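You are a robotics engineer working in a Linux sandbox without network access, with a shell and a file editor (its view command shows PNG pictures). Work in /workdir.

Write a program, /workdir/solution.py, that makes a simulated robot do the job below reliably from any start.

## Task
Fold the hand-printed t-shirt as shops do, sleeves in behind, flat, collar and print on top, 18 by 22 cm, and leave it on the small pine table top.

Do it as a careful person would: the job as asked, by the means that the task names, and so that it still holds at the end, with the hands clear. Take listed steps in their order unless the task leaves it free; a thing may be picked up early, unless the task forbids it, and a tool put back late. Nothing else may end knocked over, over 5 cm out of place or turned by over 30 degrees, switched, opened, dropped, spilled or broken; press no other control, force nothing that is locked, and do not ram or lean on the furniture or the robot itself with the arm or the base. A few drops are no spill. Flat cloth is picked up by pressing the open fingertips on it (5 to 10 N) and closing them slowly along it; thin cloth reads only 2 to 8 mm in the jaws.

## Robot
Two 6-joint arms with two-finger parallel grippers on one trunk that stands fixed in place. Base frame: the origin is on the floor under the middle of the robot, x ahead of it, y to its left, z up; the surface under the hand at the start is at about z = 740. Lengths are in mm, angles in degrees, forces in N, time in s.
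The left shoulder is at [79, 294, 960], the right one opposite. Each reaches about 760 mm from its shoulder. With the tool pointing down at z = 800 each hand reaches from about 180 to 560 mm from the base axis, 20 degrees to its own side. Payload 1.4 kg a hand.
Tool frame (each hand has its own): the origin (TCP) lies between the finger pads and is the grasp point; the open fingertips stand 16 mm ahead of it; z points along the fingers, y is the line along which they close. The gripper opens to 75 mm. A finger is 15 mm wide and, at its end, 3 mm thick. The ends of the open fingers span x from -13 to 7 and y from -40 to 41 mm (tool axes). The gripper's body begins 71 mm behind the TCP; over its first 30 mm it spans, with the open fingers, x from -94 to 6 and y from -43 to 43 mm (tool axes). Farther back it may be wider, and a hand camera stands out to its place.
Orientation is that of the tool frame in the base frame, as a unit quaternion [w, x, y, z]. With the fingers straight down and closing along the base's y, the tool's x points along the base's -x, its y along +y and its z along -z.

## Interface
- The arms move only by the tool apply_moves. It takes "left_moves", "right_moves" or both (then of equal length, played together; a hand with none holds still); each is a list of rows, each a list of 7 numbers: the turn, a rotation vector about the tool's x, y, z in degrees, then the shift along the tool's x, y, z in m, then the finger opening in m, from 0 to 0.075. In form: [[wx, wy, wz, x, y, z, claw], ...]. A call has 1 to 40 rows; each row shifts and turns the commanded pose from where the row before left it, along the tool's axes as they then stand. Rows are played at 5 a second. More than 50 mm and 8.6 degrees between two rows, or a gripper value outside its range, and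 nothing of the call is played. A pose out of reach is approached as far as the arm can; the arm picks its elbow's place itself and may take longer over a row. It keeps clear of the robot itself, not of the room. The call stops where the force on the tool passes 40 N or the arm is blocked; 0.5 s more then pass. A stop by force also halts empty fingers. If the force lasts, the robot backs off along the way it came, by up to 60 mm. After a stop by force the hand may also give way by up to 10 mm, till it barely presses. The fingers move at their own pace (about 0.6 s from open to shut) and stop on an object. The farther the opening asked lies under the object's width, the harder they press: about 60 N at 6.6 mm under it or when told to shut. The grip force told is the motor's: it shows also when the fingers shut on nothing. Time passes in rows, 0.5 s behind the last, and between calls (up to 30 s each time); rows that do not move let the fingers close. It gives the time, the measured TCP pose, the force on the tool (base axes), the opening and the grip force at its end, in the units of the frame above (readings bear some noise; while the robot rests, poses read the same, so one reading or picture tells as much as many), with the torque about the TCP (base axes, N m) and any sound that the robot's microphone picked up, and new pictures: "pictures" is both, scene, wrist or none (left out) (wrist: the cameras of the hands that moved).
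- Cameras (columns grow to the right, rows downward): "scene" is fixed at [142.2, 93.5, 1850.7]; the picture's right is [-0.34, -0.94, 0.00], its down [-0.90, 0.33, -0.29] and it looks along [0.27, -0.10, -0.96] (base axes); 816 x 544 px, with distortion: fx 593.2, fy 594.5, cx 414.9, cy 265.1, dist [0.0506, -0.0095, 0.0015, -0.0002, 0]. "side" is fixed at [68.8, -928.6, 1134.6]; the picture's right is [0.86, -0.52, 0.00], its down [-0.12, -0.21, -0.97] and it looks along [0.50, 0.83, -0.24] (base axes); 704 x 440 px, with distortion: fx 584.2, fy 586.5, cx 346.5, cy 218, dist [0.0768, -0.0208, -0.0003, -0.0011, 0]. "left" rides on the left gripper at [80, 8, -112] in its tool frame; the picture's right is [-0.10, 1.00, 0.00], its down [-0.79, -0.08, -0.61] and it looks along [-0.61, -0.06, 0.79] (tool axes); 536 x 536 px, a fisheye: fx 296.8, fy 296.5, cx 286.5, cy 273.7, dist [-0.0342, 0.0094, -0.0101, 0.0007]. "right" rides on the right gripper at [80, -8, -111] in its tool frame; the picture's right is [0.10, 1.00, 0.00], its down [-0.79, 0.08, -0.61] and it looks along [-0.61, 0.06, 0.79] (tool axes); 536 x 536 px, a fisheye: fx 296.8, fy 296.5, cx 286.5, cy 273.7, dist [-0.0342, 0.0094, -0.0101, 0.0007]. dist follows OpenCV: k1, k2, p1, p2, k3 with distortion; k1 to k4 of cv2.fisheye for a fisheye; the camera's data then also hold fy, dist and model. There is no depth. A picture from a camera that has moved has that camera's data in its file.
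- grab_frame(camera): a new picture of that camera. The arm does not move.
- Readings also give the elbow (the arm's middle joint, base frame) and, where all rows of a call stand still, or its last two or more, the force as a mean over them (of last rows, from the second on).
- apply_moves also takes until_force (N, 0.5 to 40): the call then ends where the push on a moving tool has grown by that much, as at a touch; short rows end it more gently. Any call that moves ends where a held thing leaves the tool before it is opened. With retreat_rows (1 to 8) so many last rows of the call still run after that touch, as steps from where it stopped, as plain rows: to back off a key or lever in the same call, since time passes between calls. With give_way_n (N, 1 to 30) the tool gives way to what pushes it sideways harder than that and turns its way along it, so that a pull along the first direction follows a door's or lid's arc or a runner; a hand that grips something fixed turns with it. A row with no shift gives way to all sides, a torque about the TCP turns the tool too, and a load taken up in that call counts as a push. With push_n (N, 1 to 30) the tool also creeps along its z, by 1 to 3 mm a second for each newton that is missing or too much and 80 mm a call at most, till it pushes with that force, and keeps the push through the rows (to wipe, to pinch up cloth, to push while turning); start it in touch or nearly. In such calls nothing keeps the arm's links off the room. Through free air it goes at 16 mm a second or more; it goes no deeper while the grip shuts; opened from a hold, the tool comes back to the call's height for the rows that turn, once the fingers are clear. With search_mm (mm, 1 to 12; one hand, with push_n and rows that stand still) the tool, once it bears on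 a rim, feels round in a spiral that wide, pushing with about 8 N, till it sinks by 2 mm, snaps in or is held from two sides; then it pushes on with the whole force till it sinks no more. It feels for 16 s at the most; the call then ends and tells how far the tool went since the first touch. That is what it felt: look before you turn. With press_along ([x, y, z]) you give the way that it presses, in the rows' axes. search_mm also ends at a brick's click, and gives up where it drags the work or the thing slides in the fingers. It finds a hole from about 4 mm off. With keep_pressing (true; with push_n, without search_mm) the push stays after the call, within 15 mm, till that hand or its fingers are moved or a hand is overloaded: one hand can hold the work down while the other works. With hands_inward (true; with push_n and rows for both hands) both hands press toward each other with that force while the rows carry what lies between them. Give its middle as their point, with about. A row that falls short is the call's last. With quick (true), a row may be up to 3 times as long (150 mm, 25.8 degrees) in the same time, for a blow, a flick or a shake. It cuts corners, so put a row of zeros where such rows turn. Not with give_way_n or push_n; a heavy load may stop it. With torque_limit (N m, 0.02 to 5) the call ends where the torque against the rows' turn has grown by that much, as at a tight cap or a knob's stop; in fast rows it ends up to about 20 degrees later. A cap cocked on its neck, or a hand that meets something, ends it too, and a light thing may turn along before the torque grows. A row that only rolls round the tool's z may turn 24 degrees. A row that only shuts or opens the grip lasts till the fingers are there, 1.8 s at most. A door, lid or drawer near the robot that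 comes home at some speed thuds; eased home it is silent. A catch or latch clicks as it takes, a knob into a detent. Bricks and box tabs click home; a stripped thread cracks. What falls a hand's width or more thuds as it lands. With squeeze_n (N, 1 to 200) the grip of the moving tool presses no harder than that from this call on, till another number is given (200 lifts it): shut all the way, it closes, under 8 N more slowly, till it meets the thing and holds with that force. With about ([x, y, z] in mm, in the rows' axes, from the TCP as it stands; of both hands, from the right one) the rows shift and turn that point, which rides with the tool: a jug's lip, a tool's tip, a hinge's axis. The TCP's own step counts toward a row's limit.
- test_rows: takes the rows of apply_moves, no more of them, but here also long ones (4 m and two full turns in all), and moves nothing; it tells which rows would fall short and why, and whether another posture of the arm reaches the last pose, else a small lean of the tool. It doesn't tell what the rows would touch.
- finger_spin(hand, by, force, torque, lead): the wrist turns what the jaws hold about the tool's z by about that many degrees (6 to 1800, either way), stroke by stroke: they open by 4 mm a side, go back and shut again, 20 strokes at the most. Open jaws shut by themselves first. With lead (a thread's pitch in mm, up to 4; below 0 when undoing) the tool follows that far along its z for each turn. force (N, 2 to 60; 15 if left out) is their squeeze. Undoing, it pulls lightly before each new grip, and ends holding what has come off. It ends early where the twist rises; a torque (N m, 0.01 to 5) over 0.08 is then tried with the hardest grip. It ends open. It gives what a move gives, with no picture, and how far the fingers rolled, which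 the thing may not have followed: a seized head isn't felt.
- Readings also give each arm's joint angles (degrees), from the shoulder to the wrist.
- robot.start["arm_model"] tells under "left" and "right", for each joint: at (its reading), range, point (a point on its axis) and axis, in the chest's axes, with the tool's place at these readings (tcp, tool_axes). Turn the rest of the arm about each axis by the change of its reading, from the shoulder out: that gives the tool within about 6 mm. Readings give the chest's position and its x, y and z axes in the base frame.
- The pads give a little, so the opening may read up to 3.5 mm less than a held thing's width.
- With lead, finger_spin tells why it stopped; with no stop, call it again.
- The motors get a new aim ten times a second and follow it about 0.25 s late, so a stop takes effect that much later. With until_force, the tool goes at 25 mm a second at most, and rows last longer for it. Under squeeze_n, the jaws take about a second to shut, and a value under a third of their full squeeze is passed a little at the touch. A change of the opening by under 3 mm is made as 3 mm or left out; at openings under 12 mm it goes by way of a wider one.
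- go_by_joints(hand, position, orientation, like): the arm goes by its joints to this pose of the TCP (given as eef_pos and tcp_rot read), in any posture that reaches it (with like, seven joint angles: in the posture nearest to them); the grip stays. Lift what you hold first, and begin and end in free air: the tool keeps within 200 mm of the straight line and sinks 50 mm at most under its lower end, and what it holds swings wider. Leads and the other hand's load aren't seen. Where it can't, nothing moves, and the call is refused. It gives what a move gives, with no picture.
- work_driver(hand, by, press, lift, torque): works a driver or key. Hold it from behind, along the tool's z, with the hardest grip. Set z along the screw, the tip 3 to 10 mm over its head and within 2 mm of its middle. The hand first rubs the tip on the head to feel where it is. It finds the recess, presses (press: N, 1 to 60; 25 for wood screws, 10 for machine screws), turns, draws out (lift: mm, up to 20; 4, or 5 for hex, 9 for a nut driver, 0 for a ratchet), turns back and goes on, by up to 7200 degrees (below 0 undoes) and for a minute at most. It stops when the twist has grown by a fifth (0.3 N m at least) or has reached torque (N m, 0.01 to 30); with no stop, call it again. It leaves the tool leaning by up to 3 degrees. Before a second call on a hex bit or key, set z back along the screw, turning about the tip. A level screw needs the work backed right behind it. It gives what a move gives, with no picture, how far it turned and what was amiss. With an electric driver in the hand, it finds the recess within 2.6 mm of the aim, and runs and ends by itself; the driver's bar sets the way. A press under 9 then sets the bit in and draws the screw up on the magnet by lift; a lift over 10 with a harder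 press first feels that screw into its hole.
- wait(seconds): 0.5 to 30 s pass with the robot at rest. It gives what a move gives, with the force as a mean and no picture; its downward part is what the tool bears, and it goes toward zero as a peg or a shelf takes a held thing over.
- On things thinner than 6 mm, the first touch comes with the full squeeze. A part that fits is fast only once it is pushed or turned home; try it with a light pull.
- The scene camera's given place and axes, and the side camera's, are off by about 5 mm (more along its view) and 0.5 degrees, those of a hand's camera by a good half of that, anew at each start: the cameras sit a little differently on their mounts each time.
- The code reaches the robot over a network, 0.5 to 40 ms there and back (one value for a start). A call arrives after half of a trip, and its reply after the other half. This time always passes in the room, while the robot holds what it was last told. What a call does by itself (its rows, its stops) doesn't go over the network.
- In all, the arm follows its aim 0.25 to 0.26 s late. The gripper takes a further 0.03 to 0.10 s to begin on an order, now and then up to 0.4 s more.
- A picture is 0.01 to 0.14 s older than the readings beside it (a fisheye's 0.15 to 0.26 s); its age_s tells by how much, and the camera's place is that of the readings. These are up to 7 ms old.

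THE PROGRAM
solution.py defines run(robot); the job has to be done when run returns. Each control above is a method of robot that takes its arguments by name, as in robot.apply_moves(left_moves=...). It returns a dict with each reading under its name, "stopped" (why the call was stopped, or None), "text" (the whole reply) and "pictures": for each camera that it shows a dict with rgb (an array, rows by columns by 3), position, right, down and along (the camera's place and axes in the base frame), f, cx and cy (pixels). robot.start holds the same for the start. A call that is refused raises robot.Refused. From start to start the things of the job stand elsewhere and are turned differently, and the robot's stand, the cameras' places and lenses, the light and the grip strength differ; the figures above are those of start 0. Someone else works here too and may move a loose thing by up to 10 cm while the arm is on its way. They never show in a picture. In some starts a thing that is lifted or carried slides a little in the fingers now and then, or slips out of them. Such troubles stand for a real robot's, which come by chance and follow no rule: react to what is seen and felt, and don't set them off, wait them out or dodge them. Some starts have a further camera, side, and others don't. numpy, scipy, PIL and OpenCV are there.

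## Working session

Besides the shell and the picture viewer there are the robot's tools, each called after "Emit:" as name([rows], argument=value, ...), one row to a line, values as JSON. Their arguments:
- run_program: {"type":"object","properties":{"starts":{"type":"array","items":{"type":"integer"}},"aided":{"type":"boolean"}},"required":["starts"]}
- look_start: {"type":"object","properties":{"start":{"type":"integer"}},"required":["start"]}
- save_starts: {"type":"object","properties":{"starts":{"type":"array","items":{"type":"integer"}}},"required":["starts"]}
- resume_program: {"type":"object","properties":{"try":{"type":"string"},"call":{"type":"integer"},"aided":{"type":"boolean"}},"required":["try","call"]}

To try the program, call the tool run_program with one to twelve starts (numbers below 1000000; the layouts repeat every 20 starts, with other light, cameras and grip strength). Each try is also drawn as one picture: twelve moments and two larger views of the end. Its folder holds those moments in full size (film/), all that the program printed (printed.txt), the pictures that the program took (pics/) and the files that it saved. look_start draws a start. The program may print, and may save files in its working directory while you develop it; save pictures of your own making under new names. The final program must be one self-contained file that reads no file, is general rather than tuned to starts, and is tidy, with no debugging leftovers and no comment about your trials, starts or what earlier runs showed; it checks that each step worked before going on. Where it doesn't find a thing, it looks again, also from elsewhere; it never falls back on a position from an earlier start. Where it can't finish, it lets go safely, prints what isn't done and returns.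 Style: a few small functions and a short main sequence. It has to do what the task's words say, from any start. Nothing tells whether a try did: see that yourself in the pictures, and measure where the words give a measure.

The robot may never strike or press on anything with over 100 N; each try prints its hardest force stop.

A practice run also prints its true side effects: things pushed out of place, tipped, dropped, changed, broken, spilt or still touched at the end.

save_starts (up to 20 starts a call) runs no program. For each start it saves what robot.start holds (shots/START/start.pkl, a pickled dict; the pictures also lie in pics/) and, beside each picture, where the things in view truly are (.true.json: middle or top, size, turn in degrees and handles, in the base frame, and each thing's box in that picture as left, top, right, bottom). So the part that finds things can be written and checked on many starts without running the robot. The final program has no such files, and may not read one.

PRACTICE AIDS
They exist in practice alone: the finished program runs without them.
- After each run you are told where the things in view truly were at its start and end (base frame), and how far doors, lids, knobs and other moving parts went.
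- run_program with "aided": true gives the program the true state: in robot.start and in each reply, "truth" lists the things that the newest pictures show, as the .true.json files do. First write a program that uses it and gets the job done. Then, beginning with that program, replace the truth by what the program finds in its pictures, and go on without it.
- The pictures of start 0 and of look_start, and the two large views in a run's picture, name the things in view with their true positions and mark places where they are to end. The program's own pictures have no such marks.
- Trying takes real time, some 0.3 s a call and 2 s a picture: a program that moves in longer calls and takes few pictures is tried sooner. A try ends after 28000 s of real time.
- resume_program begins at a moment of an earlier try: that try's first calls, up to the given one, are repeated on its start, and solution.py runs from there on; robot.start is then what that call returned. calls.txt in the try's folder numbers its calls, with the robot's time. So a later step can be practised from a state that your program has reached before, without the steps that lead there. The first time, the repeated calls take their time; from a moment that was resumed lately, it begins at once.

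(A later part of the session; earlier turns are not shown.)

View /workdir/dev/a.png

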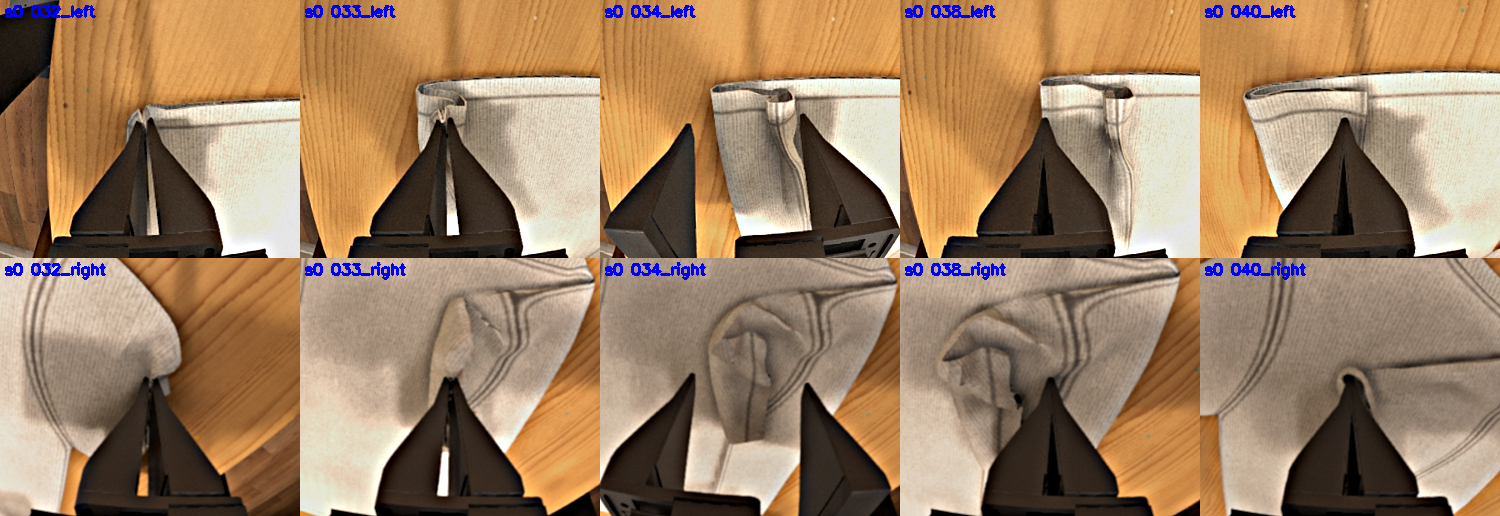

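```bash
cd /workdir; cat dev/p_head.py dev/p_see.py
```

```text
"""Shop-fold a t-shirt that lies back up on the table.

Lengths are in mm and angles in degrees. Places on the shirt are (u, v): u runs
from the middle of the hem to the collar, v across it to the left.
"""
from collections import namedtuple

import cv2
import numpy as np
from scipy import ndimage
from scipy.optimize import least_squares
from scipy.spatial.transform import Rotation

WIDTH, LENGTH = 180.0, 220.0    # the size asked for
TABLE_Z = 740.0
HANDS = ("left", "right")
SIDE = {"left": 1, "right": -1}
TIP = np.array([-3.0, 0.0, 16.0])    # middle of the fingertips, tool axes
SHOULDER = {"left": np.array([60.0, 300.0]), "right": np.array([60.0, -300.0])}
PARK = np.array([200.0, 520.0, 1000.0])
MAX_STRETCH, MAX_TILT = 490, 36
STIFFNESS = 0.7    # of an arm, N per mm
FIRST_LEEWAY = np.array([10, 10, 10, 4, 4, 4.0])    # how far a hand may be from its readings: shift, turn
LATER_LEEWAY = np.array([6, 6, 6, 1, 1, 1.0])
GRID_ORIGIN, GRID_SHAPE = np.array([50.0, -750.0]), (900, 1300)    # top view, 1 mm a pixel

Pose = namedtuple("Pose", "tip rot gap")


class Trouble(Exception):
    """A step did not work."""


# ---------------------------------------------------------------- seeing

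def project(camera, points):
    """Pixels of base-frame points."""
    axes = np.array([camera["right"], camera["down"], camera["along"]])
    x, y, z = np.moveaxis((points - camera["position"]) @ axes.T, -1, 0)
    k = camera["dist"]
    if camera["model"] == "fisheye":
        r = np.hypot(x, y) + 1e-9
        t = np.arctan2(r, z)
        scale = t * np.polyval([k[3], k[2], k[1], k[0], 1], t * t) / r
        a, b = x * scale, y * scale
    else:
        x, y = x / z, y / z
        r2 = x * x + y * y
        scale = np.polyval([k[4], k[1], k[0], 1], r2)
        a = x * scale + 2 * k[2] * x * y + k[3] * (r2 + 2 * x * x)
        b = y * scale + 2 * k[3] * x * y + k[2] * (r2 + 2 * y * y)
    return np.stack([camera["f"] * a + camera["cx"], camera["fy"] * b + camera["cy"]], -1)


def fisheye_rays(camera, pixels):
    """Base-frame directions of a hand camera's pixels."""
    a = (pixels[:, 0] - camera["cx"]) / camera["f"]
    b = (pixels[:, 1] - camera["cy"]) / camera["fy"]
    k, bent = camera["dist"], np.hypot(a, b) + 1e-9
    t = bent
    for _ in range(8):
        t = bent / np.polyval([k[3], k[2], k[1], k[0], 1], t * t)
    local = np.stack([np.sin(t) * a / bent, np.sin(t) * b / bent, np.cos(t)], -1)
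    return local @ np.array([camera["right"], camera["down"], camera["along"]])


def top_view(camera, z):
    """The picture laid onto the level plane at height z; black where it shows nothing."""
    x, y = np.indices(GRID_SHAPE) + GRID_ORIGIN[:, None, None]
    pixels = project(camera, np.dstack([x, y, np.full(GRID_SHAPE, z)])).astype(np.float32)
    return cv2.remap(np.ascontiguousarray(camera["rgb"]), pixels[..., 0], pixels[..., 1], cv2.INTER_LINEAR)


def paleness(rgb):
    """Blue over red, which is low on wood and high on the cloth, and the red itself."""
    rgb = cv2.GaussianBlur(rgb.astype(np.float32), (0, 0), 1.0)
    return (rgb[..., 2] + 2) / (rgb[..., 0] + 2), rgb[..., 0]


def split_level(values):
    """The paleness that parts wood from cloth."""
    return cv2.threshold(np.clip(values * 200, 0, 255).astype(np.uint8), 0, 255, cv2.THRESH_OTSU)[0] / 200


def disc(radius):
    return cv2.getStructuringElement(cv2.MORPH_ELLIPSE, (2 * radius + 1, 2 * radius + 1))


def grown(mask, radius):
    """A mask widened by radius, or narrowed where that is below 0."""
    change = cv2.dilate if radius > 0 else cv2.erode
    return change(mask.astype(np.uint8), disc(abs(radius))) > 0


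def signed_distance(mask):
    """Distance from a mask's outline, above 0 inside it."""
    inside, outside = (cv2.distanceTransform(m.astype(np.uint8), cv2.DIST_L2, cv2.DIST_MASK_PRECISE)
                       for m in (mask, ~mask))
    return cv2.GaussianBlur(np.where(mask, inside - 0.5, 0.5 - outside).astype(float), (0, 0), 1.0)


def sample(grid, points):
    """Values of a top-view array at base-frame points."""
    return ndimage.map_coordinates(grid, (points[:, :2] - GRID_ORIGIN).T, order=1, mode="nearest")


class Sight:
    """The shirt as the scene camera shows it: the pale patch that wood surrounds."""

    def __init__(self, camera, z):
        self.camera, self.z = camera, z
        self.rgb = top_view(camera, z)
        pale, red = paleness(self.rgb)
        shown = grown(self.rgb.any(axis=2), -3)
        lit = shown & (red > 0.5 * np.percentile(red[shown], 90))
        level = split_level(pale[lit])
        self.wood = lit & (pale < level)
        labels, count = ndimage.label(grown(grown(lit & (pale >= level), -4), 4))
        best, self.mask = 0, None
        for label in np.nonzero(np.bincount(labels.ravel())[1:] > 8000)[0] + 1:
            patch = ndimage.binary_fill_holes(labels == label)
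            share = self.wood[grown(patch, 12) & ~grown(patch, 6)].mean()
            if share > 0.6 and share ** 4 * patch.sum() > best:
                best, self.mask = share ** 4 * patch.sum(), patch
        if self.mask is None:
            raise Trouble("the shirt is not in view")
        self.points = np.argwhere(self.mask) + GRID_ORIGIN
        self.depth = signed_distance(self.mask)
        self.clear = grown(grown(self.wood | self.mask, 5), -12)
        rim = self.mask & ~grown(self.mask, -1) & self.clear
        self.outline = np.argwhere(rim) + GRID_ORIGIN

    def table(self):
        """The table's near, far and left edges."""
        green = cv2.GaussianBlur(self.rgb[..., 1], (0, 0), 3)
        ring = self.wood & grown(self.mask, 30)
        top = grown(self.mask, 8) | (self.wood & (green > 0.75 * np.median(green[ring])))
        labels, _ = ndimage.label(grown(grown(top, -6), 6))
        top = labels == np.bincount(labels[self.mask]).argmax()
        columns, rows = top[:, self.mask.any(axis=0)], top[self.mask.any(axis=1)]
        near = np.median(columns.argmax(axis=0)) + GRID_ORIGIN[0]
        far = np.percentile(GRID_SHAPE[0] - columns[::-1].argmax(axis=0), 75) + GRID_ORIGIN[0]
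        left = np.percentile(GRID_SHAPE[1] - rows[:, ::-1].argmax(axis=1), 75) + GRID_ORIGIN[1]
        return near, far, left


def unit(angle):
    return np.array([np.cos(np.radians(angle)), np.sin(np.radians(angle))])


def wrapped(angle):
    return (angle + 180) % 360 - 180


class Frame:
    """Where the shirt lies: the middle of its hem and the heading from there to the collar."""

    def __init__(self, origin, heading):
        self.origin, self.heading = np.array(origin, float), heading
        self.axes = np.array([unit(heading), unit(heading + 90)])

    def world(self, uv):
        return self.origin + np.asarray(uv) @ self.axes

    def local(self, xy):
        return (np.asarray(xy) - self.origin) @ self.axes.T

    @classmethod
    def placing(cls, uv, xy, heading):
        """The frame with this heading that puts the shirt's point uv at xy."""
        return cls(np.asarray(xy) - cls((0, 0), heading).world(uv), heading)


def open_shirt_frame(sight):
    """The frame of a shirt that lies open: its line of symmetry, towards the wider end."""
    middle = sight.points.mean(axis=0)

    def mirror_misses(x):
        frame = Frame(middle + x[1] * unit(x[0] + 90), x[0])
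        return sample(sight.depth, frame.world(frame.local(sight.outline[::4]) * [1, -1]))

    heading = min(np.arange(0, 180, 3.0), key=lambda a: np.abs(mirror_misses([a, 0])).mean())
    heading, aside = least_squares(mirror_misses, [heading, 0], loss="soft_l1").x
    middle += aside * unit(heading + 90)
    u, v = Frame(middle, heading).local(sight.points).T
    if u[np.abs(v).argmax()] < 0:
        heading, u = heading + 180, -u
    return Frame(middle + np.percentile(u, 0.2) * unit(heading), wrapped(heading))


class Shirt:
    """The measures of the open shirt, taken once, and its frame as last seen."""

    def __init__(self, sight):
        self.frame = open_shirt_frame(sight)
        points = self.frame.local(sight.points)
        u, v = points[:, 0], np.abs(points[:, 1])
        self.length = u.max()
        self.half = np.percentile(v[u < 0.4 * self.length], 99.5)
        self.cuff = np.array([u[v > v.max() - 3].mean(), v.max()])
        self.area = len(points)
        self.pattern = Frame((200, -100), 0)
        flat = np.zeros(GRID_SHAPE, np.uint8)
        for side in (1, -1):
            flat[tuple(np.round(self.pattern.world(points * [1, side]) - GRID_ORIGIN).astype(int).T)] = 1
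        self.depth = signed_distance(grown(grown(flat, 2), -2))
        self.folds = {}
        self.sight = sight

    def inside(self, uv, folds=None):
        """How far points lie inside the shirt's outline; folds gives each folded side's distance from the middle."""
        depth = sample(self.depth, self.pattern.world(uv))
        for side, fold in (self.folds if folds is None else folds).items():
            depth = np.minimum(depth, fold - side * uv[:, 1])
        return depth

    def locate(self, sight):
        """Fit the frame and the folds to a new sight; gives how far its outline strays from the expected one."""
        def misses(x):
            return self.inside(Frame(x[:2], x[2]).local(sight.outline[::3]), dict(zip(self.folds, x[3:])))

        grid = np.argwhere(np.ones((100, 120))) * 5.0 - [20, 300]
        middle = grid[self.inside(grid) > 0].mean(axis=0)
        fits = []
        for turn in (0, -20, 20):
            frame = Frame.placing(middle, sight.points.mean(axis=0), self.frame.heading + turn)
            fits.append(least_squares(misses, [*frame.origin, frame.heading, *self.folds.values()],
                                      loss="soft_l1", f_scale=2))
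        best = min(fits, key=lambda fit: fit.cost)
        self.sight, self.frame = sight, Frame(best.x[:2], best.x[2])
        self.folds = dict(zip(self.folds, best.x[3:]))
        return np.percentile(np.abs(best.fun), 95)


def cloth_edges(camera):
    """Pixels where cloth meets wood in a hand's picture, and their steps towards the cloth."""
    pale, red = paleness(camera["rgb"])
    lit = grown(red > 0.4 * np.percentile(red, 90), -3)
    cloth = pale > split_level(pale[lit])
    slope = np.dstack(np.gradient(cv2.GaussianBlur(pale, (0, 0), 1.2))[::-1])
    steep = np.linalg.norm(slope, axis=2)
    edge = cloth & ~grown(cloth, -1) & lit & (steep > 0.03)
    inward = slope[edge] / steep[edge][:, None]
    return (np.argwhere(edge)[:, ::-1] - 0.5 * inward)[::2], inward[::2]


def match_outline(camera, pivot, sight, guess, leeway):
    """Shift and turn (about pivot) a hand's camera until the cloth's edges lie on the sight's outline.

    Gives these six numbers and how many edge pixels agree with them.
    """
    pixels, inward = cloth_edges(camera)
    rays, inner = fisheye_rays(camera, pixels), fisheye_rays(camera, pixels + inward)

    def hits(x, directions):
        turn = Rotation.from_rotvec(x[3:], degrees=True)
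        eye, directions = pivot + x[:3] + turn.apply(camera["position"] - pivot), turn.apply(directions)
        return eye + directions * ((sight.z - eye[2]) / np.minimum(directions[:, 2:], -0.02))

    x = np.array(guess, float)
    for gate in (30, 15, 8, 4, 4):
        on, within = hits(x, rays), hits(x, inner)
        pixel = np.maximum(np.linalg.norm(within - on, axis=1), 0.6)
        miss = sample(sight.depth, on) / pixel
        use = (sample(sight.depth, within) / pixel - miss > 0.4) & (np.abs(miss) < gate) & (pixel < 4)
        use &= sample(sight.clear.astype(np.float32), on) > 0.5
        if use.sum() < 30:
            return np.array(guess, float), 0

        def misses(y):
            edge = sample(sight.depth, hits(y, rays[use])) / pixel[use]
            return np.r_[0.25 * edge / (1 + (4 * edge / gate) ** 2) ** 0.25, (y - guess) / leeway]

        x = least_squares(misses, x, max_nfev=20).x
    return x, int(use.sum())


def fingertip_offset(camera, tcp, rot, gap):
    """How far from their nominal place (tool axes) the hand's camera shows the fingertips."""
    red, found = cv2.GaussianBlur(camera["rgb"][..., 0].astype(np.float32), (0, 0), 0.7), []
    for side in (1, -1):
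        nominal = np.array([5.0, side * (gap / 2 + 2), TIP[2]])
        column, row = np.round(project(camera, tcp + rot.apply(nominal))).astype(int) - 28
        window = red[row:row + 56, column:column + 56]
        low, high = np.percentile(window, 3), np.percentile(window[:10], 20)
        dark = np.argwhere(window < low + 0.35 * (high - low))
        if high < 2 * low or dark[:, 0].min() == 0:
            return None
        end = dark[dark[:, 0] < dark[:, 0].min() + 3]
        pixel = np.array([[column + end[:, 1].mean(), row + end[:, 0].min()]])
        ray, eye = rot.inv().apply(fisheye_rays(camera, pixel)[0]), rot.inv().apply(camera["position"] - tcp)
        found.append(eye + ray * (TIP[2] - eye[2]) / ray[2] - nominal)
    return np.mean(found, axis=0) if np.linalg.norm(found[0] - found[1]) < 4 else None
```

```bash
cd /workdir; cat dev/p_move.py dev/p_slide.py
```

```text
# ---------------------------------------------------------------- moving

def heading_of(direction):
    return np.degrees(np.arctan2(direction[1], direction[0]))


def above(xy, height):
    return np.array([xy[0], xy[1], TABLE_Z + height])


def tool(yaw, tilt=0.0, towards=0.0):
    """Fingers down and closing across the heading yaw, their ends swung out by tilt towards a heading."""
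    swing = Rotation.from_rotvec(tilt * np.r_[unit(towards - 90), 0], degrees=True)
    return swing * Rotation.from_euler("yz", [180, yaw], degrees=True)


def stretch(hand, tip, rot):
    """How far the arm's two long links must span for this pose."""
    wrist = tip - rot.apply(TIP + [44, 0, 166])
    out, along = wrist[:2] - SHOULDER[hand], rot.apply([0, 0, 1])
    last = np.array([along[:2] @ out / np.linalg.norm(out), along[2]])
    return np.linalg.norm([np.linalg.norm(out) - 20, wrist[2] - 960] - 74 * last / np.linalg.norm(last))


def reaching(hand, tip, yaw, gap):
    """The most upright pose with this yaw that reaches a point."""
    for tilt in range(MAX_TILT + 1):
        rot = tool(yaw, tilt, heading_of(tip[:2] - SHOULDER[hand]))
        if stretch(hand, tip, rot) < MAX_STRETCH:
            break
    return Pose(tip, rot, gap)


def rows_between(start, end, count):
    """Rows of apply_moves that lead straight from one TCP pose to another."""
    turn = (start.rot.inv() * end.rot).as_rotvec() / count
    step = (end.tip - start.tip) / count / 1000
    return [[*np.degrees(turn), *(start.rot * Rotation.from_rotvec(k * turn)).inv().apply(step), end.gap / 1000]
            for k in range(count)]


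class Arms:
    """Moves the fingertips to poses in the room, allowing for what the readings are off by."""

    def __init__(self, robot):
        self.robot, self.reply = robot, robot.start
        self.aim = {hand: self.read(hand) for hand in HANDS}
        self.error = {hand: np.zeros(6) for hand in HANDS}
        self.leeway = {hand: FIRST_LEEWAY for hand in HANDS}
        self.offsets = {hand: [] for hand in HANDS}

    def read(self, hand):
        """The TCP as the readings give it."""
        w, *xyz = self.reply[hand + "_tcp_rot"]
        gap = float(np.clip(self.reply[hand + "_finger_gap"], 0, 75))
        return Pose(np.array(self.reply[hand + "_eef_pos"], float), Rotation.from_quat([*xyz, w]), gap)

    def fingertips(self, hand):
        return TIP + np.median(self.offsets[hand] or [np.zeros(3)], axis=0)

    def in_room(self, hand, tcp):
        shift, turn = self.error[hand][:3], Rotation.from_rotvec(self.error[hand][3:], degrees=True)
        return Pose(tcp.tip + tcp.rot.apply(self.fingertips(hand)) + shift, turn * tcp.rot, tcp.gap)

    def in_readings(self, hand, pose):
        rot = Rotation.from_rotvec(-self.error[hand][3:], degrees=True) * pose.rot
        return Pose(pose.tip - self.error[hand][:3] - rot.apply(self.fingertips(hand)), rot, pose.gap)

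    def actual(self, hand):
        return self.in_room(hand, self.read(hand))

    def aimed(self, hand):
        return self.in_room(hand, self.aim[hand])

    def follow(self, paths, step=45, **options):
        """Lead each hand through its list of poses; the lists are of one length."""
        rows = {hand: [] for hand in paths}
        for poses in zip(*paths.values()):
            ends = {hand: self.in_readings(hand, pose) for hand, pose in zip(paths, poses)}
            count = 1 + int(max(max(np.linalg.norm(end.tip - self.aim[hand].tip) / step,
                                    np.degrees((self.aim[hand].rot.inv() * end.rot).magnitude()) / 8)
                                for hand, end in ends.items()))
            for hand, end in ends.items():
                rows[hand] += rows_between(self.aim[hand], end, count)
                self.aim[hand] = end
        if "pictures" in options:
            for hand in paths:
                rows[hand] += rows_between(self.aim[hand], self.aim[hand], 2)
        for first in range(0, len(rows[hand]), 40):
            moves = {hand + "_moves": np.array(rows[hand][first:first + 40]).tolist() for hand in paths}
            self.reply = self.robot.apply_moves(**moves, **options)
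            log_call(self, paths, options)  #DBG
            if self.reply["stopped"]:
                self.aim.update({hand: self.read(hand) for hand in paths})
                raise Trouble("the arms were stopped: " + self.reply["stopped"])

    def move(self, poses, **options):
        self.follow({hand: [pose] for hand, pose in poses.items()}, **options)

    def press(self, paths, force, **options):
        """Follow paths while the fingertips bear on the table."""
        self.follow(paths, push_n=force, **options)
        for hand in paths:
            aim, along = self.aim[hand], self.aim[hand].rot.apply([0, 0, 1])
            crept = (self.read(hand).tip[2] - force / STIFFNESS - aim.tip[2]) / along[2]
            self.aim[hand] = aim._replace(tip=aim.tip + crept * along)

    def touch(self, force, **options):
        """Let both hands sink till they bear on the table, and take that as their height."""
        for _ in range(6):
            before = {hand: self.read(hand).tip[2] for hand in HANDS}
            self.press({hand: [self.aimed(hand)] * 3 for hand in HANDS}, force, **options)
            if all(before[hand] - self.read(hand).tip[2] < 1.5 and self.actual(hand).tip[2] < TABLE_Z + 14
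                   and self.reply[hand + "_wrist_force"][2] > 0.4 * force for hand in HANDS):
                return
        log("NO TOUCH")  #DBG

    def level(self, hand, height):
        """Take it that the fingertips are now at this height over the table."""
        self.error[hand][2] += TABLE_Z + height - self.actual(hand).tip[2]

    def settle(self, poses, **options):
        """Move to poses, and then on by what the fingertips miss them by."""
        self.follow({hand: [pose] * 3 for hand, pose in poses.items()}, step=25)
        self.move({hand: pose._replace(tip=2 * pose.tip - self.actual(hand).tip) for hand, pose in poses.items()},
                  **options)

    def calibrate(self, hand, sight):
        """Find from the hand's newest picture where it truly is. False if that does not fit the sight."""
        camera, tcp = self.reply["pictures"][hand], self.read(hand)
        offset = fingertip_offset(camera, tcp.tip, tcp.rot, tcp.gap) if tcp.gap > 25 else None
        if offset is not None:
            self.offsets[hand].append(offset)
        pivot = tcp.tip + tcp.rot.apply(self.fingertips(hand))
        error, agreeing = match_outline(camera, pivot, sight, self.error[hand], self.leeway[hand])
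        log("calibrate", hand, error, agreeing, offset)  #DBG
        if agreeing:
            self.error[hand], self.leeway[hand] = error, LATER_LEEWAY
        return agreeing > 0

    def park(self):
        """Lift the hands and take them out of the scene camera's view of the table."""
        self.move({hand: self.aimed(hand)._replace(tip=above(self.aimed(hand).tip, max(
            110, self.aimed(hand).tip[2] - TABLE_Z))) for hand in HANDS})
        for hand in HANDS:
            rest = Pose(PARK * [1, SIDE[hand], 1], tool(50 * SIDE[hand]), self.aim[hand].gap)
            self.reply = self.robot.go_by_joints(hand=hand, position=rest.tip.tolist(),
                                                 orientation=np.roll(rest.rot.as_quat(), 1).tolist())
            self.aim[hand] = rest

    def picture(self, camera):
        return self.robot.grab_frame(camera=camera)["pictures"][camera]


# ---------------------------------------------------------------- handling the cloth

def look(arms, shirt):
    """Take the hands aside and see how the shirt lies now."""
    arms.park()
    stray = shirt.locate(Sight(arms.picture("scene"), TABLE_Z + 3))
    log("look", shirt.frame.origin, shirt.frame.heading, {k: round(float(v), 1) for k, v in shirt.folds.items()}, "stray", stray)  #DBG
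    return stray


def on_the_way(shirt, goal, share):
    """The shirt's frame part of the way to a goal."""
    middle, start = [shirt.length / 2, 0], shirt.frame
    return Frame.placing(middle, start.world(middle) + share * (goal.world(middle) - start.world(middle)),
                         start.heading + share * wrapped(goal.heading - start.heading))


def made_up(arms, hand, xy):
    """The hand's aim, shifted by what the fingertips now miss a place by."""
    aim = arms.aimed(hand)
    return aim._replace(tip=aim.tip + np.r_[xy - arms.actual(hand).tip[:2], 0])


def slide(arms, shirt, goal, spots, force=4, spread=0, stride=14, height=8):
    """Press two shut hands on the shirt at spots and slide it to a frame."""
    turn = wrapped(goal.heading - shirt.frame.heading)
    log("slide", spots, goal.origin, goal.heading)  #DBG
    apart = np.subtract(spots["left"], spots["right"])
    apart = apart / np.linalg.norm(apart)

    def place(hand, share):
        return on_the_way(shirt, goal, share).world(spots[hand] + SIDE[hand] * spread * min(1, 8 * share) * apart)

    def pose(hand, share, height, lead=0.0):
        return reaching(hand, above(place(hand, share) + lead, height), turn * (share - 0.5) - 25 * SIDE[hand], 0)

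    arms.move({hand: pose(hand, 0, 110) for hand in HANDS}, pictures="wrist")
    for hand in HANDS:
        arms.calibrate(hand, shirt.sight)
    arms.move({hand: pose(hand, 0, height) for hand in HANDS}, step=30)
    arms.touch(force)
    start = {hand: arms.actual(hand).tip[:2] - place(hand, 0) for hand in HANDS}
    travel = max(np.linalg.norm(place(hand, 1) - place(hand, 0)) for hand in HANDS)
    shares = np.linspace(0, 1, 3 + int(travel / stride))[1:]
    for part in np.array_split(shares, 1 + len(shares) // 6) + [[1, 1]]:
        lead = {hand: arms.aimed(hand).tip - arms.actual(hand).tip for hand in HANDS}
        arms.press({hand: [pose(hand, share, arms.aimed(hand).tip[2] - TABLE_Z, start[hand] + lead[hand][:2])
                           for share in part] for hand in HANDS}, force)
        log("     apart", np.linalg.norm((arms.actual("left").tip - arms.actual("right").tip)[:2]))  #DBG
    arms.move({hand: arms.actual(hand)._replace(tip=above(arms.actual(hand).tip, 50), rot=arms.aimed(hand).rot)
               for hand in HANDS}, step=20)
    shirt.frame = goal
```

```bash
cd /workdir; cat dev/x2.py dev/x2r.py dev/p_dbg.py dev/build.py; cat dev/ends.py dev/seq.py dev/lg.sh; ls runs dev
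```

```text
Grip = namedtuple("Grip", "edge inward opening")    # outer finger's place (u, v), way of closing, opening

def upright(h, xy, yaw):
    for tilt in sorted(range(-MAX_TILT, MAX_TILT + 1), key=abs):
        if stretch(h, above(xy, 0), tool(yaw, tilt, yaw)) < MAX_STRETCH: return tool(yaw, tilt, yaw)
    log("   no reach", h); return tool(yaw)

def pinch(arms, shirt, grips, rots, force=7, thick=1, shift=1.0):
    F = shirt.frame
    centre = {h: F.world(g.edge + g.inward * g.opening / 2) for h, g in grips.items()}
    def poses(height): return {h: Pose(above(centre[h], height), rots[h], g.opening) for h, g in grips.items()}
    arms.move(poses(80))
    arms.move(poses(24 + thick * 3), step=25, pictures="wrist")
    for h in grips: arms.calibrate(h, shirt.sight)
    low = {h: made_up(arms, h, centre[h]) for h in grips}
    arms.move({h: p._replace(tip=above(p.tip, 4 + thick * 2), rot=rots[h]) for h, p in low.items()})
    arms.touch(force)
    arms.press({h: [arms.aimed(h)] for h in grips}, force, pictures="wrist")
    for h in grips:
        arms.calibrate(h, shirt.sight); log("   miss", h, arms.actual(h).tip - above(centre[h], 0))
        arms.level(h, thick)
    arms.press({h: [arms.aimed(h)._replace(tip=arms.aimed(h).tip + np.r_[g.inward @ F.axes, 0] * g.opening / 2 * s * shift, gap=g.opening * (1 - s))
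                    for s in (0.3, 0.55, 1, 1)] for h, g in grips.items()}, force, pictures="wrist")
    log("   GAPS", [arms.read(h).gap for h in HANDS], "moved", [round(float((F.local(arms.actual(h).tip[:2]) - F.local(centre[h])) @ g.inward)) for h, g in grips.items()])

def flap(arms, shirt, side, P, fold=90):
    F = shirt.frame; m = np.array([1, side]); half = shirt.half
    hem = Grip(np.array([P["hu"], half - 5]) * m, np.array([0, -1.]) * m, P["op"])
    d = -np.array([.246, .969]); sleeve = Grip((shirt.cuff + [P["su"], 0] + P["inset"] * d) * m, d * m, P["sop"])
    grips = {"left": hem, "right": sleeve}
    yaws = {}
    for h, g in grips.items():
        y = heading_of(g.inward @ F.axes) + 90
        mid = -50 if h == "left" else 50
        yaws[h] = mid + (y - mid + 90) % 180 - 90
    pinch(arms, shirt, grips, {h: upright(h, F.world(g.edge + g.inward * g.opening / 2), yaws[h]) for h, g in grips.items()})
    # the cloth under the inner finger has moved with it
    held = {h: g.edge + g.inward * g.opening for h, g in grips.items()}
    moved = {h: side * (F.local(arms.actual(h).tip[:2])[1] - held[h][1]) for h in HANDS}
    def arc(h, s):
        u, v = held[h]; r = abs(v) - fold
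        a = s * P["angle"][h == "right"]
        rad = r - P["slack"][h == "right"] * max(0, (a - 90) / 60)
        xy = F.world([u, side * (fold + moved[h] + rad * np.cos(np.radians(a)))])
        tip = above(xy, rad * np.sin(np.radians(a)) + (P["up"] * np.sin(np.radians(a)) ** .5 if a < 90 else 8 + (P["up"] - 8) * np.sin(np.radians(a)) ** 3))
        return reaching(h, tip, yaws[h], 0)
    try:
        arms.follow({h: [arc(h, s) for s in np.linspace(0, 1, 14)[1:]] for h in HANDS}, pictures="both")
    except Trouble as t: log("TROUBLE", t)
    arms.move({h: arms.aimed(h)._replace(gap=65) for h in HANDS}, pictures="wrist")
    if P["sweep"]:
        v0 = {h: F.local(arms.actual(h).tip[:2])[1] * side + (22, 32)[h == "right"] for h in HANDS}
        def swept(h, s, up=0):
            v1 = 2 * fold + moved[h] - (half, shirt.cuff[1])[h == "right"] + 12
            return reaching(h, above(F.world([held[h][0] + 8, side * (v0[h] + (v1 - v0[h]) * s)]), up + P["sweep"][h == "right"] + (P["more"] if side > 0 and h == "right" else 0)), yaws[h], 0)
        arms.move({h: arms.aimed(h)._replace(tip=above(arms.aimed(h).tip, 65)) for h in HANDS})
        arms.move({h: swept(h, 0, 45) for h in HANDS})
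        arms.settle({h: swept(h, 0) for h in HANDS}, pictures="wrist")
        bias = {h: arms.aimed(h).tip[2] - arms.actual(h).tip[2] for h in HANDS}
        arms.follow({h: [swept(h, s, bias[h] / 2) for s in np.linspace(0, 1, 7)[1:]] for h in HANDS}, pictures="wrist")
    arms.move({h: arms.aimed(h)._replace(tip=above(arms.aimed(h).tip, 75)) for h in HANDS})
    shirt.folds[side] = fold
    look(arms, shirt)

def halve(arms, shirt, P):
    F = shirt.frame
    side = {"left": -1, "right": 1}
    vs = {h: side[h] * (shirt.folds[side[h]] - P["vin"]) for h in HANDS}
    if P["sh"] == "across":
        grips = {h: Grip(np.array([shirt.length - P["uin"], vs[h]]), np.array([-1., 0]), P["fop"]) for h in HANDS}
        rots = {h: tool(F.heading + 180 - 90 * SIDE[h], 26, F.heading + 180 - 90 * SIDE[h]) for h in HANDS}
    else:
        grips = {h: Grip(np.array([shirt.length - P["uin"], side[h] * (shirt.folds[side[h]] - 6)]), np.array([0., -side[h]]), P["fop"]) for h in HANDS}
        rots = {h: tool(F.heading + 180) for h in HANDS}
    pinch(arms, shirt, grips, rots, P["force"], 4, 0.5)
    at = {h: F.local(arms.actual(h).tip[:2]) for h in HANDS}
    held = grips["left"].edge[0] + grips["left"].inward[0] * P["fop"]
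    r = held - 222
    drag = max(0, F.world([0, 0])[0] - 540)
    def pose(h, u, z): return Pose(above(F.world([u, at[h][1]]), z), rots[h], 0)
    u0 = np.mean([at[h][0] for h in HANDS])
    way = [(u0 - 10, 40), (u0 - 25, 100), (u0 - 40, 160)]
    fold = 222 + u0 - held + drag
    way = [(u0 + (drag * s) - r * (1 - np.cos(np.pi / 2 * s)), (r + 10) * np.sin(np.pi / 2 * s)) for s in np.linspace(0, 1, 12)[1:]]
    way += [(fold + (r - P["fslack"] * (a - 90) / 60) * np.cos(np.radians(a)), 15 + (r - 5) * np.sin(np.radians(a))) for a in np.linspace(90, P["fangle"], 7)[1:]]
    log("way", np.array(way)[[0, 10, -1]], drag)
    try:
        arms.follow({h: [pose(h, *w) for w in way[:11]] for h in HANDS}, pictures="both"); snap(arms, "side")
        arms.follow({h: [pose(h, *w) for w in way[11:]] for h in HANDS}, pictures="both"); snap(arms, "side")
    except Trouble as t: log("TROUBLE", t)
    arms.move({h: arms.aimed(h)._replace(gap=65) for h in HANDS}, pictures="wrist")
    arms.move({h: arms.aimed(h)._replace(tip=above(arms.aimed(h).tip, 110)) for h in HANDS}, pictures="wrist")
    arms.park()

def begin(robot):
    arms = Arms(robot)
    for h in HANDS:
        t = arms.read(h); o = fingertip_offset(robot.start["pictures"][h], t.tip, t.rot, t.gap)
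        if o is not None: arms.offsets[h].append(o)
    arms.park()
    sight = Sight(arms.picture("scene"), TABLE_Z + 3); shirt = Shirt(sight)
    return arms, shirt, sight.table()

def spots(*uv): return {"left": np.array(uv[:2], float), "right": np.array(uv[2:], float)}

def run(robot):
    arms, shirt, (near, far, left) = begin(robot)
    k = layout(shirt); log("layout", k, near, far, left)
    mid = shirt.frame.world([225, 0])
    base = dict(op=30, hu=18, sop=42, su=2, inset=12, angle=(140, 160), slack=(14, 24), up=16, sweep=(14, 13), more=7,
                sh="across", vin=16, uin=30, fop=40, force=8, fslack=15, fangle=165)
    P = base | {0: dict(), 1: dict(sweep=0, fop=50), 3: dict(sweep=(17, 16), uin=18, fop=45), 4: dict(hu=30, sweep=(12, 11), fop=60, fangle=155),
                5: dict(sh="side", uin=40, op=34, inset=8), 6: dict(su=8, inset=16, sop=38, fop=32),
                7: dict(hu=45, su=8, inset=16, sh="side", uin=36, fop=30), 10: dict(angle=(160, 168), uin=18, fop=35, fangle=155)}[k]
    slide(arms, shirt, Frame.placing([225, 0], [np.clip(mid[0], 470, 490), np.clip(mid[1], -130, -50)], -70), spots(50, 140, 345, -150), 2)
    look(arms, shirt)
    flap(arms, shirt, -1, P)
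    slide(arms, shirt, Frame.placing([225, 0], [max(330, near + 75), -120], -90), spots(25, -55, 395, -55), 2, height=14)
    look(arms, shirt)
    flap(arms, shirt, 1, P, float(np.clip(180 - shirt.folds[-1], 80, 100)))
    slide(arms, shirt, Frame.placing([450, 0], [max(255, near + 10), 0], -180), spots(120, 60, 400, -55), 2, height=16)
    look(arms, shirt)
    halve(arms, shirt, P)
    snap(arms, "side", "scene")


import time as _time
np.set_printoptions(precision=1, suppress=True, linewidth=220)
_T0 = _time.time()
_N = [0]
def log(*a):
    with open("log.txt", "a") as f:
        print(*[round(x, 1) if isinstance(x, float) else x for x in a], file=f)
def log_call(arms, paths, options):
    r = arms.reply; _N[0] += 1
    log("[%d] t=%.1f real=%.0f %s stop=%s" % (_N[0], r["time"], _time.time() - _T0, options, r["stopped"]))
    for h in paths:
        a, c = arms.actual(h), arms.aimed(h)
        log("     ", h[0], "tip", a.tip, "off", a.tip - c.tip, np.degrees((a.rot * c.rot.inv()).as_rotvec()), "F", r[h + "_wrist_force"], "gap", r[h + "_finger_gap"])
def snap(arms, *cams):
    for c in cams:
        try: r = arms.robot.grab_frame(camera=c)
        except Exception: continue
        for t in r.get("truth") or []:
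            if "shirt" in t["name"] and c == "scene": log("   truth", {k: v for k, v in t.items() if k not in ("name", "box")})
LAYOUTS = @LAYOUTS@
def layout(shirt):
    d = [np.linalg.norm(shirt.frame.origin - l[:2]) + 4 * abs(shirt.frame.heading - l[2]) for l in LAYOUTS]
    return int(np.argmin(d))
import sys; sys.path.insert(0,'/workdir/dev')
import geo, numpy as np
D='/workdir/dev/'
final='final' in sys.argv
job=[a for a in sys.argv[1:] if a!='final'] or ['p_job']
s=''.join(open(D+n+'.py').read() for n in ['p_head','p_see','p_move']+job)
if final:
    s=''.join(l for l in s.splitlines(True) if '#DBG' not in l)
else:
    L=[]
    for i in range(20):
        h,d,e=geo.frame(geo.truth(i)[1]); L.append([round(float(h[0])),round(float(h[1])),round(float(np.degrees(np.arctan2(d[1],d[0]))),1)])
    s+=open(D+'p_dbg.py').read().replace('@LAYOUTS@',str(L))
open('/workdir/solution.py','w').write(s); open(D+'sol.py','w').write(s); compile(s,'s','exec')
import sys,glob,cv2,numpy as np
sys.path.insert(0,'/workdir/dev')
import geo
from mont import mont
# usage: ends.py RUN index[,index..] cols width [x0,x1,y0,y1] : rectified scene pictures (robot at the bottom)
run=sys.argv[1]; idx=[int(x) for x in sys.argv[2].split(',')]; cols=int(sys.argv[3]); w=int(sys.argv[4])
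x0,x1,y0,y1=[int(x) for x in sys.argv[5].split(',')] if len(sys.argv)>5 else (150,800,-380,300)
ims=[]
for d in sorted(glob.glob('/workdir/runs/'+run+'*'),key=lambda s:(s.split('/')[-1][:3],int(s.split('start')[-1]))):
    fs=sorted(glob.glob(d+'/pics/*_scene.png'))
    for i in idx:
        if not -len(fs)<=i<len(fs): ims.append(np.zeros((100,100,3),np.uint8)); continue
        cam=geo.load(fs[i][:-4]); k=w/(y1-y0)
        X,Y=np.meshgrid(np.linspace(x1,x0,int((x1-x0)*k)),np.linspace(y1,y0,w),indexing='ij')
        p=geo.project(cam,np.dstack([X,Y,np.full(X.shape,746.)])).astype(np.float32)
        im=cv2.remap(cam['rgb'][...,::-1].copy(),p[...,0],p[...,1],cv2.INTER_CUBIC)
        g=cv2.GaussianBlur(im,(0,0),6*k+2); im=cv2.addWeighted(im,2.0,g,-1.1,0)
        cv2.putText(im,d.split('/')[-1].replace('start','s')+' '+fs[i].split('/')[-1][:3],(5,18),0,0.55,(255,0,0),2); ims.append(im)
mont(ims,'/workdir/dev/a.png',cols,w)
import sys,glob,cv2,numpy as np
sys.path.insert(0,'/workdir/dev')
from mont import mont
# usage: seq.py RUN starts cam slice width [crop]
run,starts,cam,sl,w=sys.argv[1:6]; crop=[int(x) for x in sys.argv[6].split(',')] if len(sys.argv)>6 else None
ims=[]; cols=0
for s in starts.split(','):
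  for c in cam.split(','):
    fs=sorted(glob.glob(f'/workdir/runs/{run}_start{s}/pics/*_{c}.png'))
    fs=[fs[int(i)] if -len(fs)<=int(i)<len(fs) else None for i in sl.split(',')] if ',' in sl else eval('fs['+sl+']')
    cols=cols or len(fs); fs=(fs+[None]*cols)[:cols]
    for f in fs:
        if f is None: ims.append(np.zeros((50,100,3),np.uint8)); continue
        im=cv2.imread(f)
        if crop: im=im[crop[1]:crop[3],crop[0]:crop[2]]
        im=cv2.resize(im,(int(w),int(im.shape[0]*int(w)/im.shape[1])),interpolation=cv2.INTER_CUBIC)
        g=cv2.GaussianBlur(im,(0,0),8); im=cv2.addWeighted(im,1.6,g,-0.7,0)
        cv2.putText(im,'s'+s+' '+f.split('/')[-1][:-4],(4,16),0,0.5,(255,0,0),2); ims.append(im)
mont(ims,'/workdir/dev/a.png',int(sys.argv[7]) if len(sys.argv)>7 else cols,int(w))
#!/bin/bash
# usage: lg.sh RUN START FROM TO
grep -v -E "apart|truth" /workdir/runs/$1_start$2/log.txt | sed -E 's/off \[[^]]*\] \[[^]]*\] //; s/real=[0-9]+ //; s/stop=None//; s/.pictures.: .[a-z]*./pic/; s/calibrate ([lr])[a-z]*/cal \1/; s/.push_n.: //' | tr -s ' ' | tr '\n' ' ' | sed 's/ \[\([0-9]*\)\] t/\n\1 t/g' | awk -v a=$3 -v b=$4 '$1+0>=a && $1+0<=b' | cut -c1-${5:-200}
dev:
a.png
b.png
build.py
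e1.py
e2.py
e3.py
e4.py
ends.py
geo.py
kin.py
lg.sh
lib0.py
m0.png
m1.png
mont.py
p_dbg.py
p_head.py
p_move.py
p_see.py
p_slide.py
seq.py
sol.py
t1.py
t2.py
t3.py
t4.py
wfit.py
wfit2.py
x1.py
x2.py
x2r.py

runs:
002_start0
003_start0
003_start6
004_start0
004_start14
004_start18
004_start5
004_start6
004_start9
005_start1
005_start10
005_start11
005_start12
005_start13
005_start16
005_start19
005_start2
005_start3
005_start7
005_start8
005_start9
006_start0
006_start1
006_start10
006_start3
006_start4
006_start5
006_start6
006_start7
007_start0
007_start1
007_start10
007_start3
007_start4
007_start5
007_start6
007_start7
008_start0
008_start1
008_start10
008_start3
008_start4
008_start5
008_start6
008_start7
009_start0
009_start1
009_start10
009_start3
009_start4
009_start5
009_start6
009_start7
```

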